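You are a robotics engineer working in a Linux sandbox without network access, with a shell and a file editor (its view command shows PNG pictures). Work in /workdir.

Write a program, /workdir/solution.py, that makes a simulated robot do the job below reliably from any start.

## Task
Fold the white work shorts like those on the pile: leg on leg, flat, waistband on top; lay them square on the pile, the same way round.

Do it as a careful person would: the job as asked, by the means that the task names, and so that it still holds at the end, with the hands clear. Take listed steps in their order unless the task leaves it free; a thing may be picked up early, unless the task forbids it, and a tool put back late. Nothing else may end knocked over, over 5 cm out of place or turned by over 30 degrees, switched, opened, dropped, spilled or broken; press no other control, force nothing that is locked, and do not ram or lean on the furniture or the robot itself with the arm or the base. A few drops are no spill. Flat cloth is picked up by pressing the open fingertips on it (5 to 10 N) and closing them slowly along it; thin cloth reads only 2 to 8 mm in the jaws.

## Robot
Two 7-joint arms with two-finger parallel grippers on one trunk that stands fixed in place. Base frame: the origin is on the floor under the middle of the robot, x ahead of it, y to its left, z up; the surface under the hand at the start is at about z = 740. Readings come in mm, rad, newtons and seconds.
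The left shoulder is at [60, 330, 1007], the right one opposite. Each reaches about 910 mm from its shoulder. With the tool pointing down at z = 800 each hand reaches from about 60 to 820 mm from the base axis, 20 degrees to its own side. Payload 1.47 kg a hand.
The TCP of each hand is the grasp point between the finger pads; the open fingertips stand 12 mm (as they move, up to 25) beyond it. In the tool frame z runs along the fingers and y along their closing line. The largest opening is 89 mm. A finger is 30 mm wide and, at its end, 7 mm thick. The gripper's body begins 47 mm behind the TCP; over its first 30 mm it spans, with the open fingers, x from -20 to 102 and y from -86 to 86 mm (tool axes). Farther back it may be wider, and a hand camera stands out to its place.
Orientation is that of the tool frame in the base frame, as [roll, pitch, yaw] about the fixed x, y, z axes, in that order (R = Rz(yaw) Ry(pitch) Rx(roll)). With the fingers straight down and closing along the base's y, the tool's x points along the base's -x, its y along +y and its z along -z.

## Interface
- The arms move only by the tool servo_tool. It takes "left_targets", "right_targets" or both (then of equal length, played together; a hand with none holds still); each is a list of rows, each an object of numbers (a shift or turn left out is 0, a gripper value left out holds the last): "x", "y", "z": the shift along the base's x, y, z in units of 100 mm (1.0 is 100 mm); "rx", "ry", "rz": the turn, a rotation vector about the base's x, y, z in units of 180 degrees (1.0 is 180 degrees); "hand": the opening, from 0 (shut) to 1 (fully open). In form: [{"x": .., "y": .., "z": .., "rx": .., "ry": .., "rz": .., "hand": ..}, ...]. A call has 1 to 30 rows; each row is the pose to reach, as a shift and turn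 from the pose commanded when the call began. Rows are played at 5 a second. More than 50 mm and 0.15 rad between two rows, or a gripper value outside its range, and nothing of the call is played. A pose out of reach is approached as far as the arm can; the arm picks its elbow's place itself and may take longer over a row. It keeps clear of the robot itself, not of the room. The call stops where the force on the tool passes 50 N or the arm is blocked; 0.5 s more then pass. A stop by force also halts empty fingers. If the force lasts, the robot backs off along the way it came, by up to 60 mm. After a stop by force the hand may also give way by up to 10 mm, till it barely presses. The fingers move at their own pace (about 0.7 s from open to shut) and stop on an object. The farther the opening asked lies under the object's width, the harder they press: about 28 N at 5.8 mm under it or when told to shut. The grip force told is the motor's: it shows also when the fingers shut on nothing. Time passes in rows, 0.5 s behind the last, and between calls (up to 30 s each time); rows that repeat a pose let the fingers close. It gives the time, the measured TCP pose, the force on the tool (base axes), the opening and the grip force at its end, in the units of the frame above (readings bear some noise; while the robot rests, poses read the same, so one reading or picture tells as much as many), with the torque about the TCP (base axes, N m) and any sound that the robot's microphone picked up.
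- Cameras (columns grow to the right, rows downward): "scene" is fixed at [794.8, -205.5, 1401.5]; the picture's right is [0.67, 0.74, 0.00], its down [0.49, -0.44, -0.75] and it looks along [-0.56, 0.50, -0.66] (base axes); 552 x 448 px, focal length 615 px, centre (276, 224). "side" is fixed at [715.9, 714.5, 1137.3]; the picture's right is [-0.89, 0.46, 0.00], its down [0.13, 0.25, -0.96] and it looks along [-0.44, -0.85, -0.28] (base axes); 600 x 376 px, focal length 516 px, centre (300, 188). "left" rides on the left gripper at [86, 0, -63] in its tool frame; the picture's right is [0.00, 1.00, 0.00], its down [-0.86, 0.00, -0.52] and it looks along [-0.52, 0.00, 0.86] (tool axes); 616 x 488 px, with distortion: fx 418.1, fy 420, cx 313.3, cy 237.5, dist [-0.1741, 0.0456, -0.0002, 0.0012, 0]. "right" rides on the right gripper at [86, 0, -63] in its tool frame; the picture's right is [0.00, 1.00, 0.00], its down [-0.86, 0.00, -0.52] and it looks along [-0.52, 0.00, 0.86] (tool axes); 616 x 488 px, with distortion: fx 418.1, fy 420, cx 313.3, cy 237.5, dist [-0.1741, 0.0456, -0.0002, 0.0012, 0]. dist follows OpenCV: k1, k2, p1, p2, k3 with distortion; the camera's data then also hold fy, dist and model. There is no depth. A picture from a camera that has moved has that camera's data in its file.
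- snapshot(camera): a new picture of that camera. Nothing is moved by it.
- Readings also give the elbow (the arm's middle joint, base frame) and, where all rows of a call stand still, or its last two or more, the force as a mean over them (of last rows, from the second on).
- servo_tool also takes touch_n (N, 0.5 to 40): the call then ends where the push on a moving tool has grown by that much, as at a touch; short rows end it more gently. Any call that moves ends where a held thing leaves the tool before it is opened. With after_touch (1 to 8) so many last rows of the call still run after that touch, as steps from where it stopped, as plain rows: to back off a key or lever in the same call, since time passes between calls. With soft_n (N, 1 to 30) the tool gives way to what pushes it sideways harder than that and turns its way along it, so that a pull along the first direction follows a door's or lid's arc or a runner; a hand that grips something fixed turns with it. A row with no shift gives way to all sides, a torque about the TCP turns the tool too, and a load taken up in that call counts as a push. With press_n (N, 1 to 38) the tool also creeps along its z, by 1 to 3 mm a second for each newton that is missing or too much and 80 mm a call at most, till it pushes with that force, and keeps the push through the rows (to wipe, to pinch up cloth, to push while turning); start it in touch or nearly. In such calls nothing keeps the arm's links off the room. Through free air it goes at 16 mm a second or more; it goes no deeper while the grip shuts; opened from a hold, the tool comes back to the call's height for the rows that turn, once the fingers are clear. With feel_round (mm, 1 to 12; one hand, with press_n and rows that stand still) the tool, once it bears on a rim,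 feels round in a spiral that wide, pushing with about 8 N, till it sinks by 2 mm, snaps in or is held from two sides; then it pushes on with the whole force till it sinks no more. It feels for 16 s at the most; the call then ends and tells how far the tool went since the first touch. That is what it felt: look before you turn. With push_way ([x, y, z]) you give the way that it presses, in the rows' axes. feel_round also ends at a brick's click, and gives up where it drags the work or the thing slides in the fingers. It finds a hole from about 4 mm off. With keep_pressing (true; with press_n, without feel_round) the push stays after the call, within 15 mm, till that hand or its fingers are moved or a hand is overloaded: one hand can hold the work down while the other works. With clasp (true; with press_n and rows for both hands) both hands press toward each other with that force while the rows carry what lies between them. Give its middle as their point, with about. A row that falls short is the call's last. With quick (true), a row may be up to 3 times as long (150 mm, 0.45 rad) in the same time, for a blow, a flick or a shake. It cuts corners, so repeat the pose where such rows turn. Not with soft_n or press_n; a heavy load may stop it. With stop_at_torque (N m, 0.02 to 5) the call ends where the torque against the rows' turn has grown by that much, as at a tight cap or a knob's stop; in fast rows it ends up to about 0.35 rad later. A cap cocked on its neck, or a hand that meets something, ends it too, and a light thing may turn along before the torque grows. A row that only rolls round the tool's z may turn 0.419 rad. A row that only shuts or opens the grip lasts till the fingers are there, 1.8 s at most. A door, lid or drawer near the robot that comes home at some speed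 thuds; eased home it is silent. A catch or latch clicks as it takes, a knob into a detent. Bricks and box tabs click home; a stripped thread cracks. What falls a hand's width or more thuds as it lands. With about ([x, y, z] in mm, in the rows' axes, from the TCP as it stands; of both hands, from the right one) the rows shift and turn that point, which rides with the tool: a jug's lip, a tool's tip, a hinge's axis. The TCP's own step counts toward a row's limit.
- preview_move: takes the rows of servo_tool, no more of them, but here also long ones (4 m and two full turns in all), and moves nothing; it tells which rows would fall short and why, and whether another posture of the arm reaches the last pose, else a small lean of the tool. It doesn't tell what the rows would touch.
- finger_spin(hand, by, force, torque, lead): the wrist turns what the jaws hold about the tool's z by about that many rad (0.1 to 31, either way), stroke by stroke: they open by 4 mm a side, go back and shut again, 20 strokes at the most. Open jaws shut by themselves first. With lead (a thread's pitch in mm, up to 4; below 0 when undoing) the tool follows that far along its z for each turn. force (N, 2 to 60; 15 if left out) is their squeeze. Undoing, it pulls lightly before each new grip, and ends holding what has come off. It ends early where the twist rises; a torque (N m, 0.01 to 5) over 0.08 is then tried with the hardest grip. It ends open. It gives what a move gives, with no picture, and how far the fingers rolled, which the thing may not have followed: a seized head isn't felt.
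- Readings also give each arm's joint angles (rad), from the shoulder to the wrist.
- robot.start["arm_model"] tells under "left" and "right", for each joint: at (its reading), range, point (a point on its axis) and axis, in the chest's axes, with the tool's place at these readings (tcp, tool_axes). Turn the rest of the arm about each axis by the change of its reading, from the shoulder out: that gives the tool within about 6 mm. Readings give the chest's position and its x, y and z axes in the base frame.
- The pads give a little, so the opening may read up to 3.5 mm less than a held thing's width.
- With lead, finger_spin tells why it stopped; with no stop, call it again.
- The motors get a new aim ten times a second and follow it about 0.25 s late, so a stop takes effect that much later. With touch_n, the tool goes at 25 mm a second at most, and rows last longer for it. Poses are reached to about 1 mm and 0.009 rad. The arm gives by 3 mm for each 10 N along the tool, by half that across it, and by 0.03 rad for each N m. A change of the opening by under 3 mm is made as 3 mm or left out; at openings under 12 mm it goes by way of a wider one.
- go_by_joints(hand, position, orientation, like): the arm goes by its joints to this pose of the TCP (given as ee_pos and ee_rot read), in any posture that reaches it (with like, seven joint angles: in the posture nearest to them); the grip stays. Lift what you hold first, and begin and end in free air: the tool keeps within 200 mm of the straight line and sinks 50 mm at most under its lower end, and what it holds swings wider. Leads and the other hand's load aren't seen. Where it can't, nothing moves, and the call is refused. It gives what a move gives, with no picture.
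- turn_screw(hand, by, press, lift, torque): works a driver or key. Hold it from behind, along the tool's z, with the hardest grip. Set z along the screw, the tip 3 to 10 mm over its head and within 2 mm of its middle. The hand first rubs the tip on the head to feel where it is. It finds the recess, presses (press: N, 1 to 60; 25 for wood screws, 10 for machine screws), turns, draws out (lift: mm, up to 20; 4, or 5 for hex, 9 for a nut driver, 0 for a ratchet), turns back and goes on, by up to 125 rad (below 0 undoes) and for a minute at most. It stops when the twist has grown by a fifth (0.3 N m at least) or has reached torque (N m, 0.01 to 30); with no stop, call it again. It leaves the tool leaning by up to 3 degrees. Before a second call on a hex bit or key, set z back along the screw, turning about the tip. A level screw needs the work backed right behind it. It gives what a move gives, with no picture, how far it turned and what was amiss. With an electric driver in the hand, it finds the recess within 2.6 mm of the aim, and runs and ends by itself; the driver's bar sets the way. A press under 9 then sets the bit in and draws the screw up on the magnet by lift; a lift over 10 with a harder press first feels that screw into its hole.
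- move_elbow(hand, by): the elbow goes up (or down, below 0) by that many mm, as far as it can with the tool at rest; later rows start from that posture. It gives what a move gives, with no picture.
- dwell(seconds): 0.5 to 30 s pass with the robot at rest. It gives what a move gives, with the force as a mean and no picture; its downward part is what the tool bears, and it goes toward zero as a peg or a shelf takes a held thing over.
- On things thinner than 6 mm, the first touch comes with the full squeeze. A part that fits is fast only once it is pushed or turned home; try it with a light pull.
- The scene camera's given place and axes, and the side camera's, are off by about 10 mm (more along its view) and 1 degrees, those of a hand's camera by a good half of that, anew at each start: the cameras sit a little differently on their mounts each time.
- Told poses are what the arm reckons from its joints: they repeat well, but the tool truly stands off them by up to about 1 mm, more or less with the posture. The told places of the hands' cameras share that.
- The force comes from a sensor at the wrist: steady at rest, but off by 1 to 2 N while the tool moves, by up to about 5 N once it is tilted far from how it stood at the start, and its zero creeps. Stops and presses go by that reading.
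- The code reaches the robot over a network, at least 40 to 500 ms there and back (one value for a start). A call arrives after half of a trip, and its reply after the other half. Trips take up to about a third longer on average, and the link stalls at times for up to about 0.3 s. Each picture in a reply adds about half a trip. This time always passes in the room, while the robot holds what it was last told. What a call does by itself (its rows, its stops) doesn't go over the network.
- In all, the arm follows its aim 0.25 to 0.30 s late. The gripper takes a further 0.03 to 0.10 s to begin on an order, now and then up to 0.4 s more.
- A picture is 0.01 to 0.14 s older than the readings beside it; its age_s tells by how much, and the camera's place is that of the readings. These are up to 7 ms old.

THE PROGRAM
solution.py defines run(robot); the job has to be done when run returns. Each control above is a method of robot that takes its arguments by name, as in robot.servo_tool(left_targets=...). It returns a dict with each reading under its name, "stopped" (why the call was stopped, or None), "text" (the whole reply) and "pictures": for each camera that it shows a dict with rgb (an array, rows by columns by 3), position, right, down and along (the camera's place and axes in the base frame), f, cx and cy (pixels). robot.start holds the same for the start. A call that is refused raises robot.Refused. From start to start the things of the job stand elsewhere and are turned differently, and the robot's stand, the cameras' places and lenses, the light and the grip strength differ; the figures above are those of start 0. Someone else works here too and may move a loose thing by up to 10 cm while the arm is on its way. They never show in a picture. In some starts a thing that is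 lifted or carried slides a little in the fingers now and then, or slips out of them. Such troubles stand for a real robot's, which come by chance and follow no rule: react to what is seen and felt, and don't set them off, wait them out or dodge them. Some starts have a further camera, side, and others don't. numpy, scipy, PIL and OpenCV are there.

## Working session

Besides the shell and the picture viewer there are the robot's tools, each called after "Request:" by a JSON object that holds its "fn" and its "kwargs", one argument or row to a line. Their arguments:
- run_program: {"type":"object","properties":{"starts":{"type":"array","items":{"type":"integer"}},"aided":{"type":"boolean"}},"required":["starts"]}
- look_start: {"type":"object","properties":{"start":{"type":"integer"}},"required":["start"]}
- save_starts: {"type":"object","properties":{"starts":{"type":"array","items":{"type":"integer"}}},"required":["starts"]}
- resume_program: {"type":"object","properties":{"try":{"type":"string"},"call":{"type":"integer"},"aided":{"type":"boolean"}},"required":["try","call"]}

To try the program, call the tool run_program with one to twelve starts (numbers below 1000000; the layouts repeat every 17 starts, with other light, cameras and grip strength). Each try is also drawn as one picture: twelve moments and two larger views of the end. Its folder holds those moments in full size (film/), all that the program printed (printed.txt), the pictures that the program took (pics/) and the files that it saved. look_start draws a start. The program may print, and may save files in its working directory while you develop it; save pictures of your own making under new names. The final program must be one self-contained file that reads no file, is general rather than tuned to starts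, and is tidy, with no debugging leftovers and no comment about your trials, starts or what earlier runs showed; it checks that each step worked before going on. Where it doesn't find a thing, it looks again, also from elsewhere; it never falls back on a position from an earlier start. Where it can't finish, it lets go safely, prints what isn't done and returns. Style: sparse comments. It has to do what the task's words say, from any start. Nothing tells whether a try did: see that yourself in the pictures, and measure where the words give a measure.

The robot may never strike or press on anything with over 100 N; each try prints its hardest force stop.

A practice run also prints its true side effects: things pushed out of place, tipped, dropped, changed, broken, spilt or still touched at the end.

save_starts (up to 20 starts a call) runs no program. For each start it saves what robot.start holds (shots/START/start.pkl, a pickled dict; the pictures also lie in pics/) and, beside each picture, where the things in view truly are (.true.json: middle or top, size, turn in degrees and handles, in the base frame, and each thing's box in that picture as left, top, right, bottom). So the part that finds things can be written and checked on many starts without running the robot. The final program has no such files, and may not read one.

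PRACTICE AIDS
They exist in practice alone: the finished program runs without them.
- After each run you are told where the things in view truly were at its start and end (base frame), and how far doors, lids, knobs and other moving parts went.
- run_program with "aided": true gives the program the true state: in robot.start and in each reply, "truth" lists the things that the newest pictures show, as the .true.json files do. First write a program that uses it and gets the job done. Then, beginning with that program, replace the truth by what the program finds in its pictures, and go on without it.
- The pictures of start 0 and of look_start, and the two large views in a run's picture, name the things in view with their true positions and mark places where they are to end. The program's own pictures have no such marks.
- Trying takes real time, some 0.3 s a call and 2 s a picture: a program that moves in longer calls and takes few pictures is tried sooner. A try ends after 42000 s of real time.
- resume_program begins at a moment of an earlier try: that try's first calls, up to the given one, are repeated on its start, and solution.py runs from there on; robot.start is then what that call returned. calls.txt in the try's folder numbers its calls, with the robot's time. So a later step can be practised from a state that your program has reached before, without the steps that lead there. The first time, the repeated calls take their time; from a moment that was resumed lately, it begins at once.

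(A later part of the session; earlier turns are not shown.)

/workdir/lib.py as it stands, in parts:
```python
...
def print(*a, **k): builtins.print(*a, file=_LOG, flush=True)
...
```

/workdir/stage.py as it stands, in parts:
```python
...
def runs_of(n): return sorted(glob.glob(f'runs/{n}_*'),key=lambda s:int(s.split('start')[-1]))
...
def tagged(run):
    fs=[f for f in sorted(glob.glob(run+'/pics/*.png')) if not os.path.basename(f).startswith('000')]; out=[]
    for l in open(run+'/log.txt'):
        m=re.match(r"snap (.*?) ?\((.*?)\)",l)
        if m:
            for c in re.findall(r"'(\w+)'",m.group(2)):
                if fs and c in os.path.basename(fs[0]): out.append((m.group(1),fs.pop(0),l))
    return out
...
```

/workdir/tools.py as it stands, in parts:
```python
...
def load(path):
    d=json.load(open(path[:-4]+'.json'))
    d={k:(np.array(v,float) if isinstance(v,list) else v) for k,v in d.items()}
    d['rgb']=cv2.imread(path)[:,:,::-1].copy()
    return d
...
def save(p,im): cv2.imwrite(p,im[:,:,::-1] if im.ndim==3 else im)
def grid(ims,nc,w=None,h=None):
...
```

View /workdir/pics/s1.png

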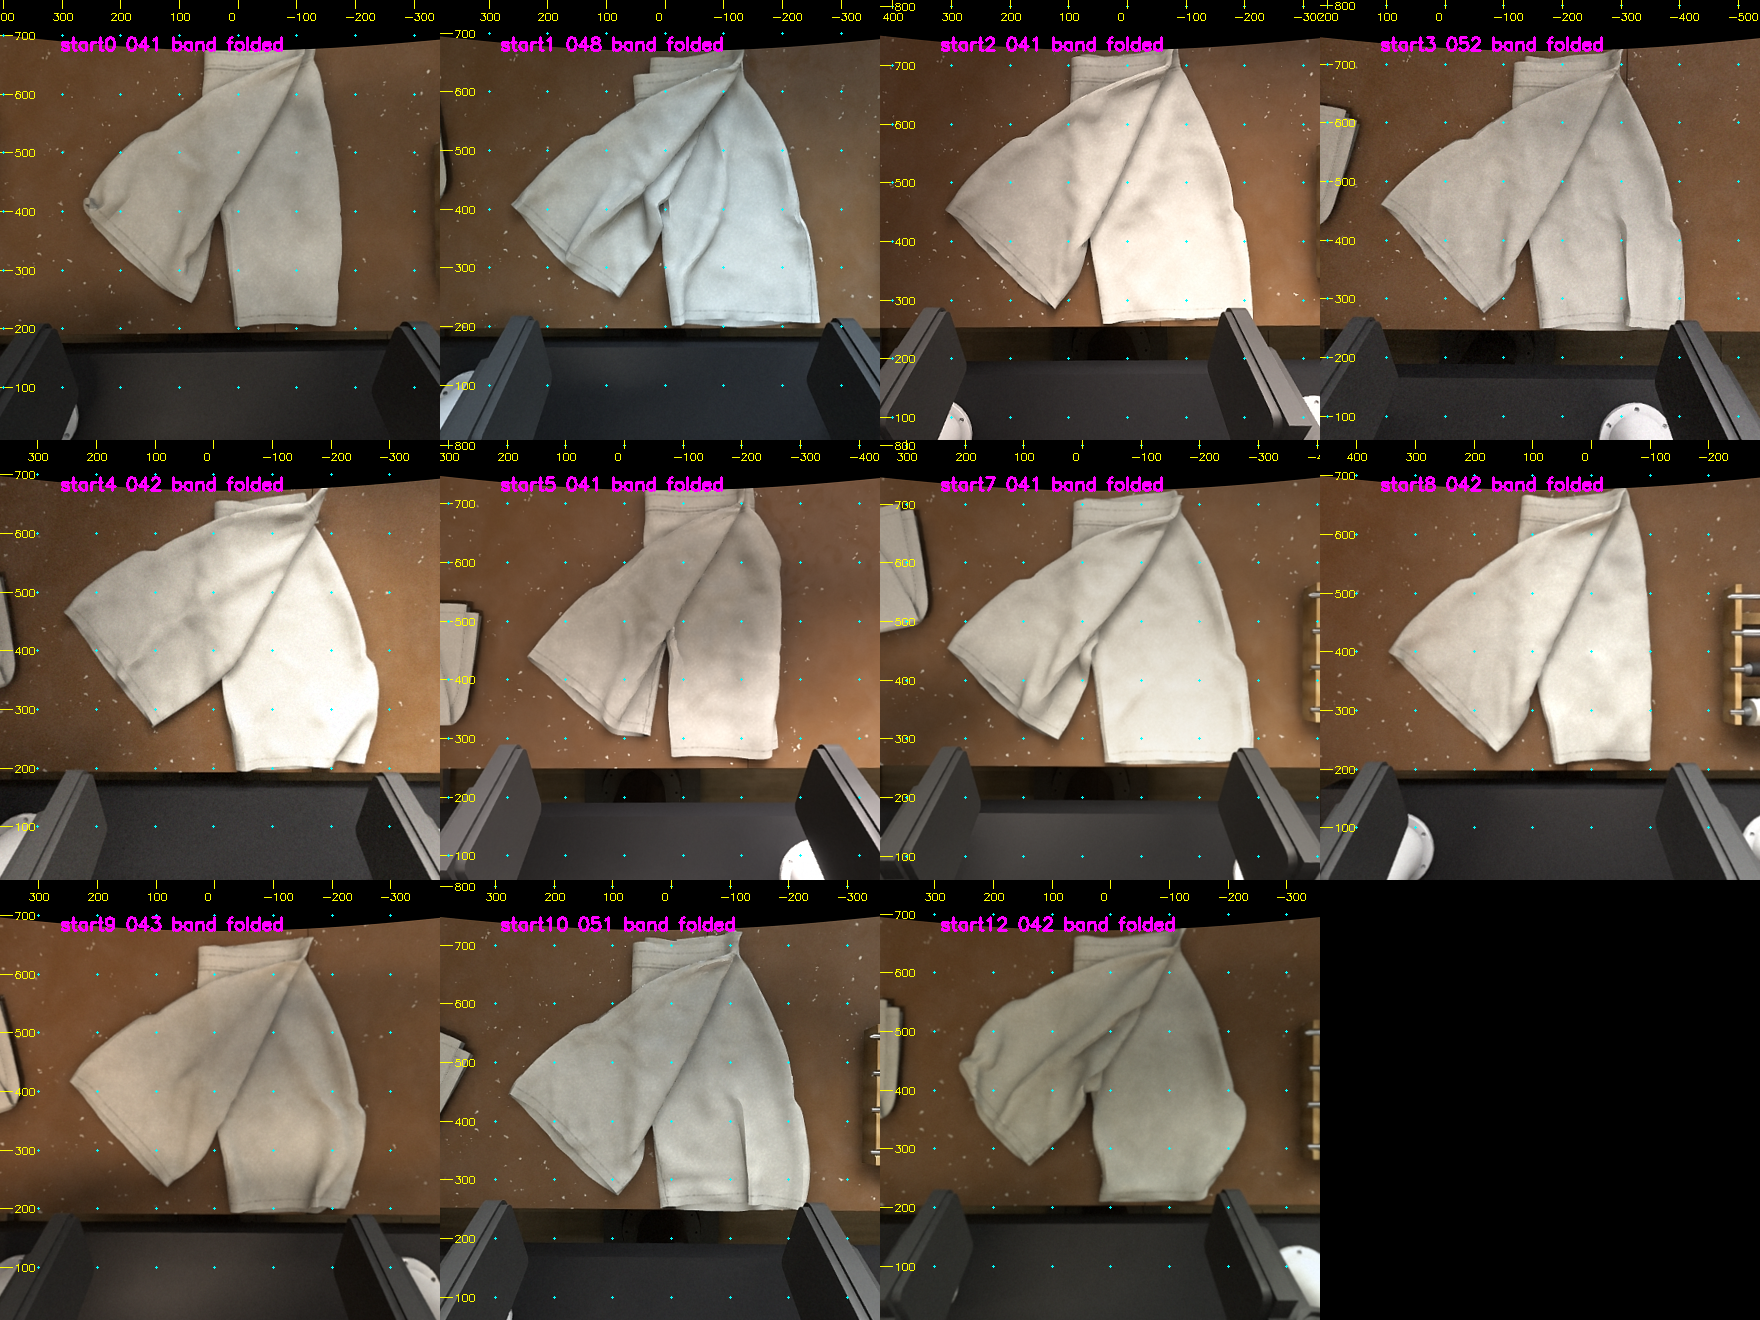

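View /workdir/pics/s2.png

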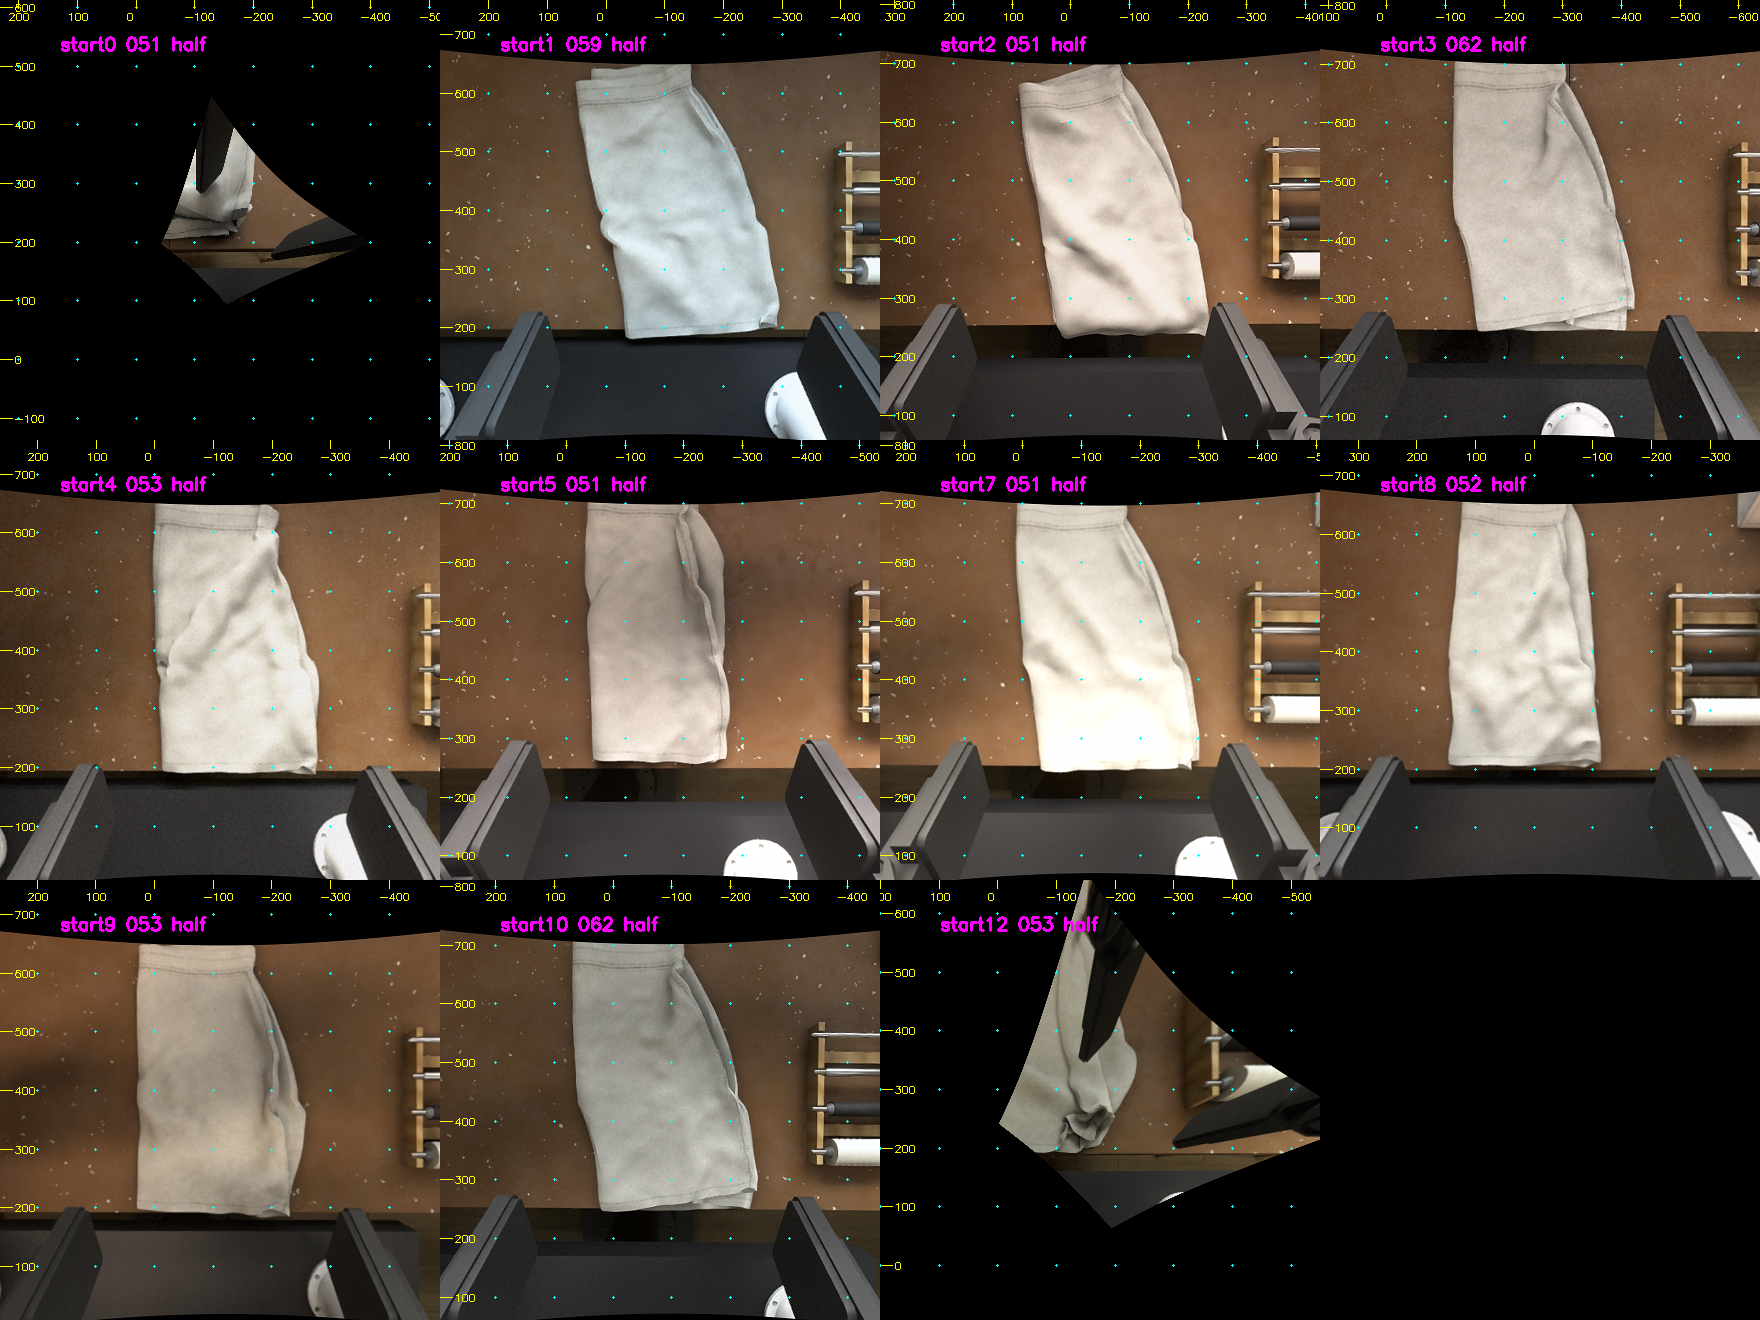

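View /workdir/pics/s3.png

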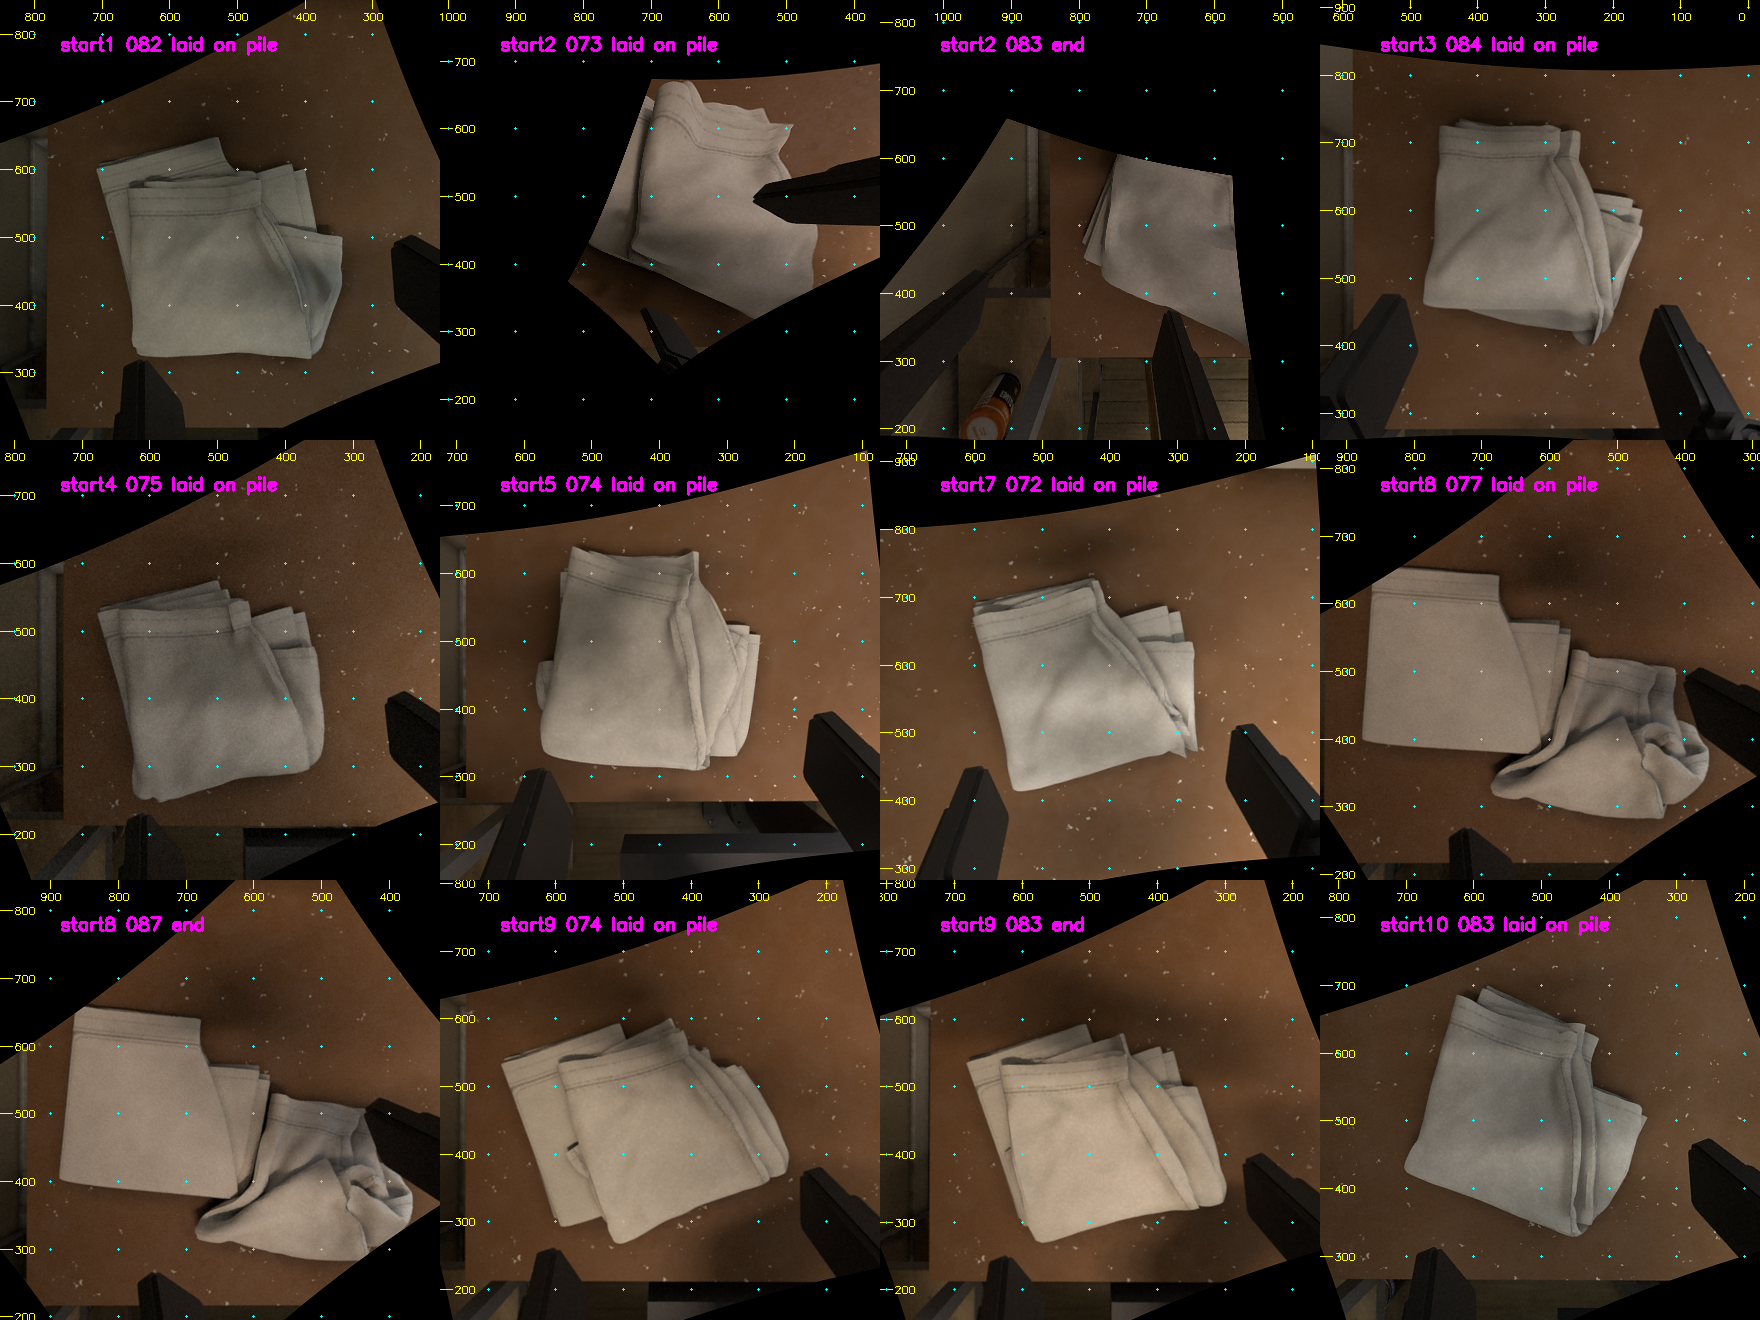

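```bash
cd /workdir && for s in 0 12; do echo == $s; tail -n 32 runs/007_start$s/log.txt | cut -c1-260; done; ls runs/007_start0; cat runs/007_start0/printed.txt | tail -20
```

```text
== 0
   l [675.7, -135.3, 897.4, 0.05, 0.24, -0.16] F[-0.2, 0.0, 0.4] w39.9 g0.1 q[0.5, 1.1, 0.5, 0.7, -0.5, 1.1, 0.9] 
   r [350.2, -462.7, 1150.4, -0.0, 0.54, -0.01] F[-0.7, -0.1, 0.1] w88.9 g0.0 q[-0.0, -1.0, -0.3, 2.4, -0.1, 1.2, -0.3]
look t 67.2 real 1470 
   l [304.8, 30.5, 1201.3, -0.01, 0.54, -0.0] F[-0.5, 0.3, -0.2] w88.9 g0.1 q[0.3, -0.6, 0.6, 2.0, -0.0, 1.3, 0.8] 
   r [350.2, -463.2, 1149.0, 0.0, 0.54, 0.0] F[-0.4, -0.2, 0.0] w88.9 g0.0 q[-0.0, -1.0, -0.3, 2.4, -0.1, 1.2, -0.3]
snap band folded ('left',) {'own_corners': [[421.0, 246.0, 758.0], [225.0, -134.0, 741.0], [679.0, -126.0, 760.0], [678.0, -95.0, 754.0]], 'neck': [674.0, 26.0, 742.0], 'lies_open': 0.56, 'top_z': 777.0}
hem [463.64084987 235.55320129] [ 0.95837906 -0.28549884]
over t 69.9 real 1495 
   l [455.0, 236.9, 784.3, 1.28, 0.0, -0.0] F[-0.4, 0.2, -0.2] w48.6 g0.0 q[-0.2, 0.2, 0.4, 2.5, -0.1, 0.5, 1.6] 
   r [350.3, -463.1, 1148.8, 0.0, 0.54, 0.0] F[-0.7, -0.1, 0.1] w88.9 g0.0 q[-0.0, -1.0, -0.3, 2.4, -0.1, 1.2, -0.3]
touch t 71.8 real 1530 
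   l [456.9, 237.5, 765.3, 1.28, -0.01, 0.0] F[0.1, -0.4, 2.3] w48.6 g0.2 q[-0.1, 0.2, 0.4, 2.5, -0.2, 0.5, 1.6] 
   r [350.3, -463.1, 1148.8, 0.0, 0.54, 0.0] F[-0.6, 0.1, 0.0] w88.9 g0.0 q[-0.0, -1.0, -0.3, 2.4, -0.1, 1.2, -0.3]
   ! stopped in row 6 (left hand): the force on the tool changed by as much as was asked; the commanded pose now lies on the row's line, as far along as the tool got
pinch t 77.4 real 1684 
   l [456.9, 237.8, 766.8, 1.28, -0.01, 0.0] F[-1.5, 1.0, 6.3] w3.4 g6.2 q[-0.1, 0.2, 0.4, 2.5, -0.2, 0.5, 1.6] 
   r [350.2, -463.1, 1148.8, 0.0, 0.54, 0.0] F[-0.3, -0.2, 0.2] w88.9 g0.1 q[-0.0, -1.0, -0.3, 2.4, -0.1, 1.2, -0.3]
hem t 81.7 real 1797 
   l [217.8, -153.6, 783.8, -3.88, 0.0, 0.0] F[0.3, 0.4, 0.5] w3.0 g4.1 q[-0.9, -0.8, 2.0, 2.0, 0.9, 0.9, 3.1] 
   r [350.2, -463.1, 1148.8, 0.0, 0.54, 0.0] F[-0.7, -0.2, 0.2] w88.9 g0.0 q[-0.0, -1.0, -0.3, 2.4, -0.1, 1.2, -0.3]
grip t 82.8 real 1829 
   l [217.2, -152.7, 783.8, -3.88, 0.0, 0.0] F[-0.3, 0.1, 0.1] w39.9 g0.0 q[-0.9, -0.8, 2.0, 2.0, 0.9, 0.9, 3.1] 
   r [350.3, -463.0, 1148.8, 0.0, 0.54, 0.0] F[-0.7, 0.0, 0.1] w88.9 g0.1 q[-0.0, -1.0, -0.3, 2.4, -0.1, 1.2, -0.3]
off t 83.7 real 1849 
   l [213.5, -157.4, 794.2, -3.88, 0.0, 0.0] F[-0.1, -0.1, -0.1] w39.9 g0.1 q[-0.8, -0.8, 2.0, 2.0, 0.9, 1.0, 3.1] 
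   r [350.3, -463.1, 1148.8, 0.0, 0.54, 0.0] F[-0.6, -0.3, 0.0] w88.9 g0.0 q[-0.0, -1.0, -0.3, 2.4, -0.1, 1.2, -0.3]
   ! left hand out of reach, approached as far as the arm can: row 1 (row 1: the arm would meet the robot's body; short by 22.0 mm and 0.0 rad)
look t 85.8 real 1871 
   l [213.4, -157.3, 794.2, -3.88, 0.0, 0.0] F[-0.1, 0.2, -0.4] w88.5 g0.0 q[-0.8, -0.8, 2.0, 2.0, 0.9, 1.0, 3.1] 
   r [349.4, -462.5, 1150.0, 0.0, 0.54, 0.0] F[-0.6, 0.1, 0.1] w88.9 g0.0 q[-0.0, -1.0, -0.3, 2.4, -0.1, 1.2, -0.3]
   ! left hand out of reach, approached as far as the arm can: row 1 (row 1: the arm would meet the robot's body; short by 35.0 mm and 0.349 rad)
snap half ('left',) {'own_corners': [[239.0, -143.0, 760.0], [226.0, -130.0, 741.0], [677.0, -128.0, 759.0], [652.0, -110.0, 771.0]], 'neck': [672.0, 24.0, 742.0], 'lies_open': 0.42, 'top_z': 787.0}
== 12
   l [655.9, -139.4, 899.2, 0.03, 0.19, -0.14] F[0.3, 0.0, -0.4] w40.0 g0.0 q[0.4, 1.1, 0.7, 0.7, -0.6, 1.2, 0.9] 
   r [352.4, -462.8, 1150.5, 0.0, 0.53, -0.0] F[0.1, 0.1, -0.2] w88.7 g0.1 q[-0.1, -1.0, -0.3, 2.4, -0.1, 1.2, -0.3]
look t 72.6 real 1446 
   l [304.2, 20.5, 1202.5, -0.0, 0.54, -0.0] F[0.0, 0.0, 0.1] w88.7 g0.0 q[0.1, -0.7, 0.7, 2.0, 0.1, 1.3, 0.7] 
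   r [349.0, -463.8, 1150.0, 0.0, 0.54, 0.0] F[0.0, 0.3, -0.3] w88.7 g0.1 q[-0.1, -1.0, -0.3, 2.4, -0.1, 1.2, -0.3]
snap band folded ('left',) {'own_corners': [[443.0, 242.0, 742.0], [263.0, -183.0, 741.0], [673.0, -123.0, 750.0], [661.0, -112.0, 763.0]], 'neck': [660.0, 54.0, 744.0], 'lies_open': 0.63, 'top_z': 785.0}
hem [486.64265606 231.82555004] [ 0.96980853 -0.24386761]
over t 75.8 real 1472 
   l [480.0, 233.9, 784.1, 1.32, -0.01, 0.01] F[0.1, 0.0, -0.1] w48.8 g0.0 q[-0.3, 0.2, 0.6, 2.4, -0.2, 0.6, 1.7] 
   r [348.5, -463.9, 1150.2, 0.0, 0.54, 0.0] F[-0.1, 0.1, -0.3] w88.7 g0.1 q[-0.1, -1.0, -0.3, 2.4, -0.1, 1.2, -0.3]
touch t 77.8 real 1515 
   l [479.5, 233.7, 766.8, 1.32, -0.0, 0.0] F[0.1, -0.2, 2.6] w48.8 g0.5 q[-0.3, 0.3, 0.5, 2.4, -0.3, 0.5, 1.8] 
   r [348.5, -463.9, 1150.2, 0.0, 0.54, 0.0] F[-0.2, 0.1, -0.3] w88.7 g0.0 q[-0.1, -1.0, -0.3, 2.4, -0.1, 1.2, -0.3]
   ! stopped in row 6 (left hand): the force on the tool changed by as much as was asked; the commanded pose now lies on the row's line, as far along as the tool got
pinch t 83.6 real 1682 
   l [480.3, 233.5, 768.6, 1.33, -0.0, 0.0] F[-0.6, 0.6, 7.1] w5.6 g5.5 q[-0.3, 0.3, 0.5, 2.4, -0.3, 0.5, 1.8] 
   r [348.4, -463.8, 1150.1, 0.0, 0.54, 0.0] F[-0.1, 0.1, -0.2] w88.7 g0.0 q[-0.1, -1.0, -0.3, 2.4, -0.1, 1.2, -0.3]
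hem t 88.1 real 1800 
   l [236.8, -145.6, 786.0, -3.89, 0.0, 0.0] F[0.6, 0.4, 2.3] w5.3 g4.1 q[-0.9, -0.8, 2.0, 2.0, 0.9, 0.9, 3.0] 
   r [348.5, -463.7, 1150.2, 0.0, 0.54, -0.0] F[-0.1, 0.0, -0.3] w88.7 g0.0 q[-0.1, -1.0, -0.3, 2.4, -0.1, 1.2, -0.3]
grip t 89.5 real 1837 
   l [236.0, -145.4, 785.4, -3.89, 0.0, 0.0] F[0.1, 0.0, 0.3] w40.0 g0.1 q[-0.9, -0.8, 2.0, 2.0, 0.9, 0.9, 3.0] 
   r [348.6, -463.7, 1150.1, 0.0, 0.54, 0.0] F[-0.1, 0.0, -0.3] w88.7 g0.0 q[-0.1, -1.0, -0.3, 2.4, -0.1, 1.2, -0.3]
off t 91.0 real 1864 
   l [224.6, -157.3, 870.5, -3.89, 0.0, 0.0] F[-0.2, 0.1, 0.1] w40.0 g0.0 q[-0.8, -0.8, 1.8, 1.9, 0.9, 1.2, 3.1] 
   r [348.5, -463.8, 1150.1, 0.0, 0.54, 0.0] F[-0.2, -0.1, -0.4] w88.7 g0.2 q[-0.1, -1.0, -0.3, 2.4, -0.1, 1.2, -0.3]
   ! left hand out of reach, approached as far as the arm can: row 3 (row 3: the arm would meet the robot's body; short by 35.0 mm and 0.0 rad)
look t 92.6 real 1867 
   l [224.7, -157.3, 870.5, -3.89, 0.0, 0.0] F[0.0, -0.1, 0.0] w88.7 g0.0 q[-0.8, -0.8, 1.8, 1.9, 0.9, 1.2, 3.1] 
   r [348.6, -463.7, 1150.1, 0.0, 0.54, 0.0] F[-0.2, 0.1, -0.3] w88.7 g0.0 q[-0.1, -1.0, -0.3, 2.4, -0.1, 1.2, -0.3]
   ! left hand out of reach, approached as far as the arm can: row 1 (row 1: the arm would meet the robot's body; short by 28.0 mm and 0.349 rad)
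snap half ('left',) {'own_corners': [[219.0, -135.0, 764.0], [263.0, -182.0, 741.0], [673.0, -123.0, 751.0], [642.0, -129.0, 764.0]], 'neck': [660.0, 51.0, 751.0], 'lies_open': 0.47, 'top_z': 794.0}
calls.txt
film
film.png
log.txt
pics
printed.txt
solution.py
Traceback (most recent call last):
  File "solution.py", line 243, in run
    K, S = band[np.argmax(band @ u)], band[np.argmin(band @ u)]
                ~~~~~~~~~^^^^^^^^^^
ValueError: attempt to get argmax of an empty sequence
```

```bash
cd /workdir && grep -H '^   !' runs/007_start*/log.txt | sed 's/[0-9.-]\+/N/g' | cut -d: -f2- | sort | uniq -c | sort -rn | cut -c1-330 | head -40
```

```text
     57    ! stopped in row N (left hand): the force on the tool changed by as much as was asked; the commanded pose now lies on the row's line, as far along as the tool got
     28    ! stopped in row N (right hand): the force on the tool changed by as much as was asked; the commanded pose now lies on the row's line, as far along as the tool got
      9    ! stops so far: N
      6    ! left hand out of reach, approached as far as the arm can: row N (row N: the arm would meet the robot's body; short by N mm and N rad)
      5    ! right hand out of reach, approached as far as the arm can: row N (row N: the arm would meet the other arm; short by N mm and N rad)
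      2    ! right hand out of reach, approached as far as the arm can: row N (row N: the arm is stretched; short by N mm and N rad)
      1    ! stopped in row N (left hand): the held thing left the tool; the commanded pose is now the measured one
      1    ! stopped in row N (left hand): the arm was blocked (arm near the other arm); the commanded pose is now the measured one
```

```bash
cd /workdir && python - <<'E'
from stage import *
ims=[]
for r in runs_of('007'):
    s=r.split('start')[-1]
    if s not in ('1','3','4','5','7','10'): continue
    fs=[f for t,f,l in tagged(r) if t=='' and ('scene' in f or 'side' in f)]
    print(s,[os.path.basename(f) for f in fs])
    sc=[f for f in fs if 'scene' in f]
    for f in sc[:4]:
        im=load(f)['rgb']; cv2.putText(im,s+' '+os.path.basename(f)[:-4],(10,30),0,.8,(255,0,255),2); ims.append(im)
save('pics/s1.png',grid(ims,4,440,350))
E
cat shots/0/pics/000_scene.true.json | python -c "
import json,sys
for t in json.load(sys.stdin): print(t)" | cut -c1-700
```

```text
1 ['069_scene.png', '070_side.png', '072_scene.png', '073_side.png', '075_scene.png', '076_side.png', '083_scene.png', '084_side.png']
3 ['072_scene.png', '073_side.png', '075_scene.png', '076_side.png', '078_scene.png', '079_side.png', '085_scene.png', '086_side.png']
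4 ['062_scene.png', '063_side.png', '065_scene.png', '066_side.png', '068_scene.png', '069_side.png', '076_scene.png', '077_side.png']
5 ['062_scene.png', '063_side.png', '065_scene.png', '066_side.png', '068_scene.png', '069_side.png', '075_scene.png', '076_side.png']
7 ['060_scene.png', '061_side.png', '063_scene.png', '064_side.png', '066_scene.png', '067_side.png', '073_scene.png', '074_side.png']
10 ['071_scene.png', '072_side.png', '074_scene.png', '075_side.png', '077_scene.png', '078_side.png', '084_scene.png', '085_side.png']
time_s
things
```

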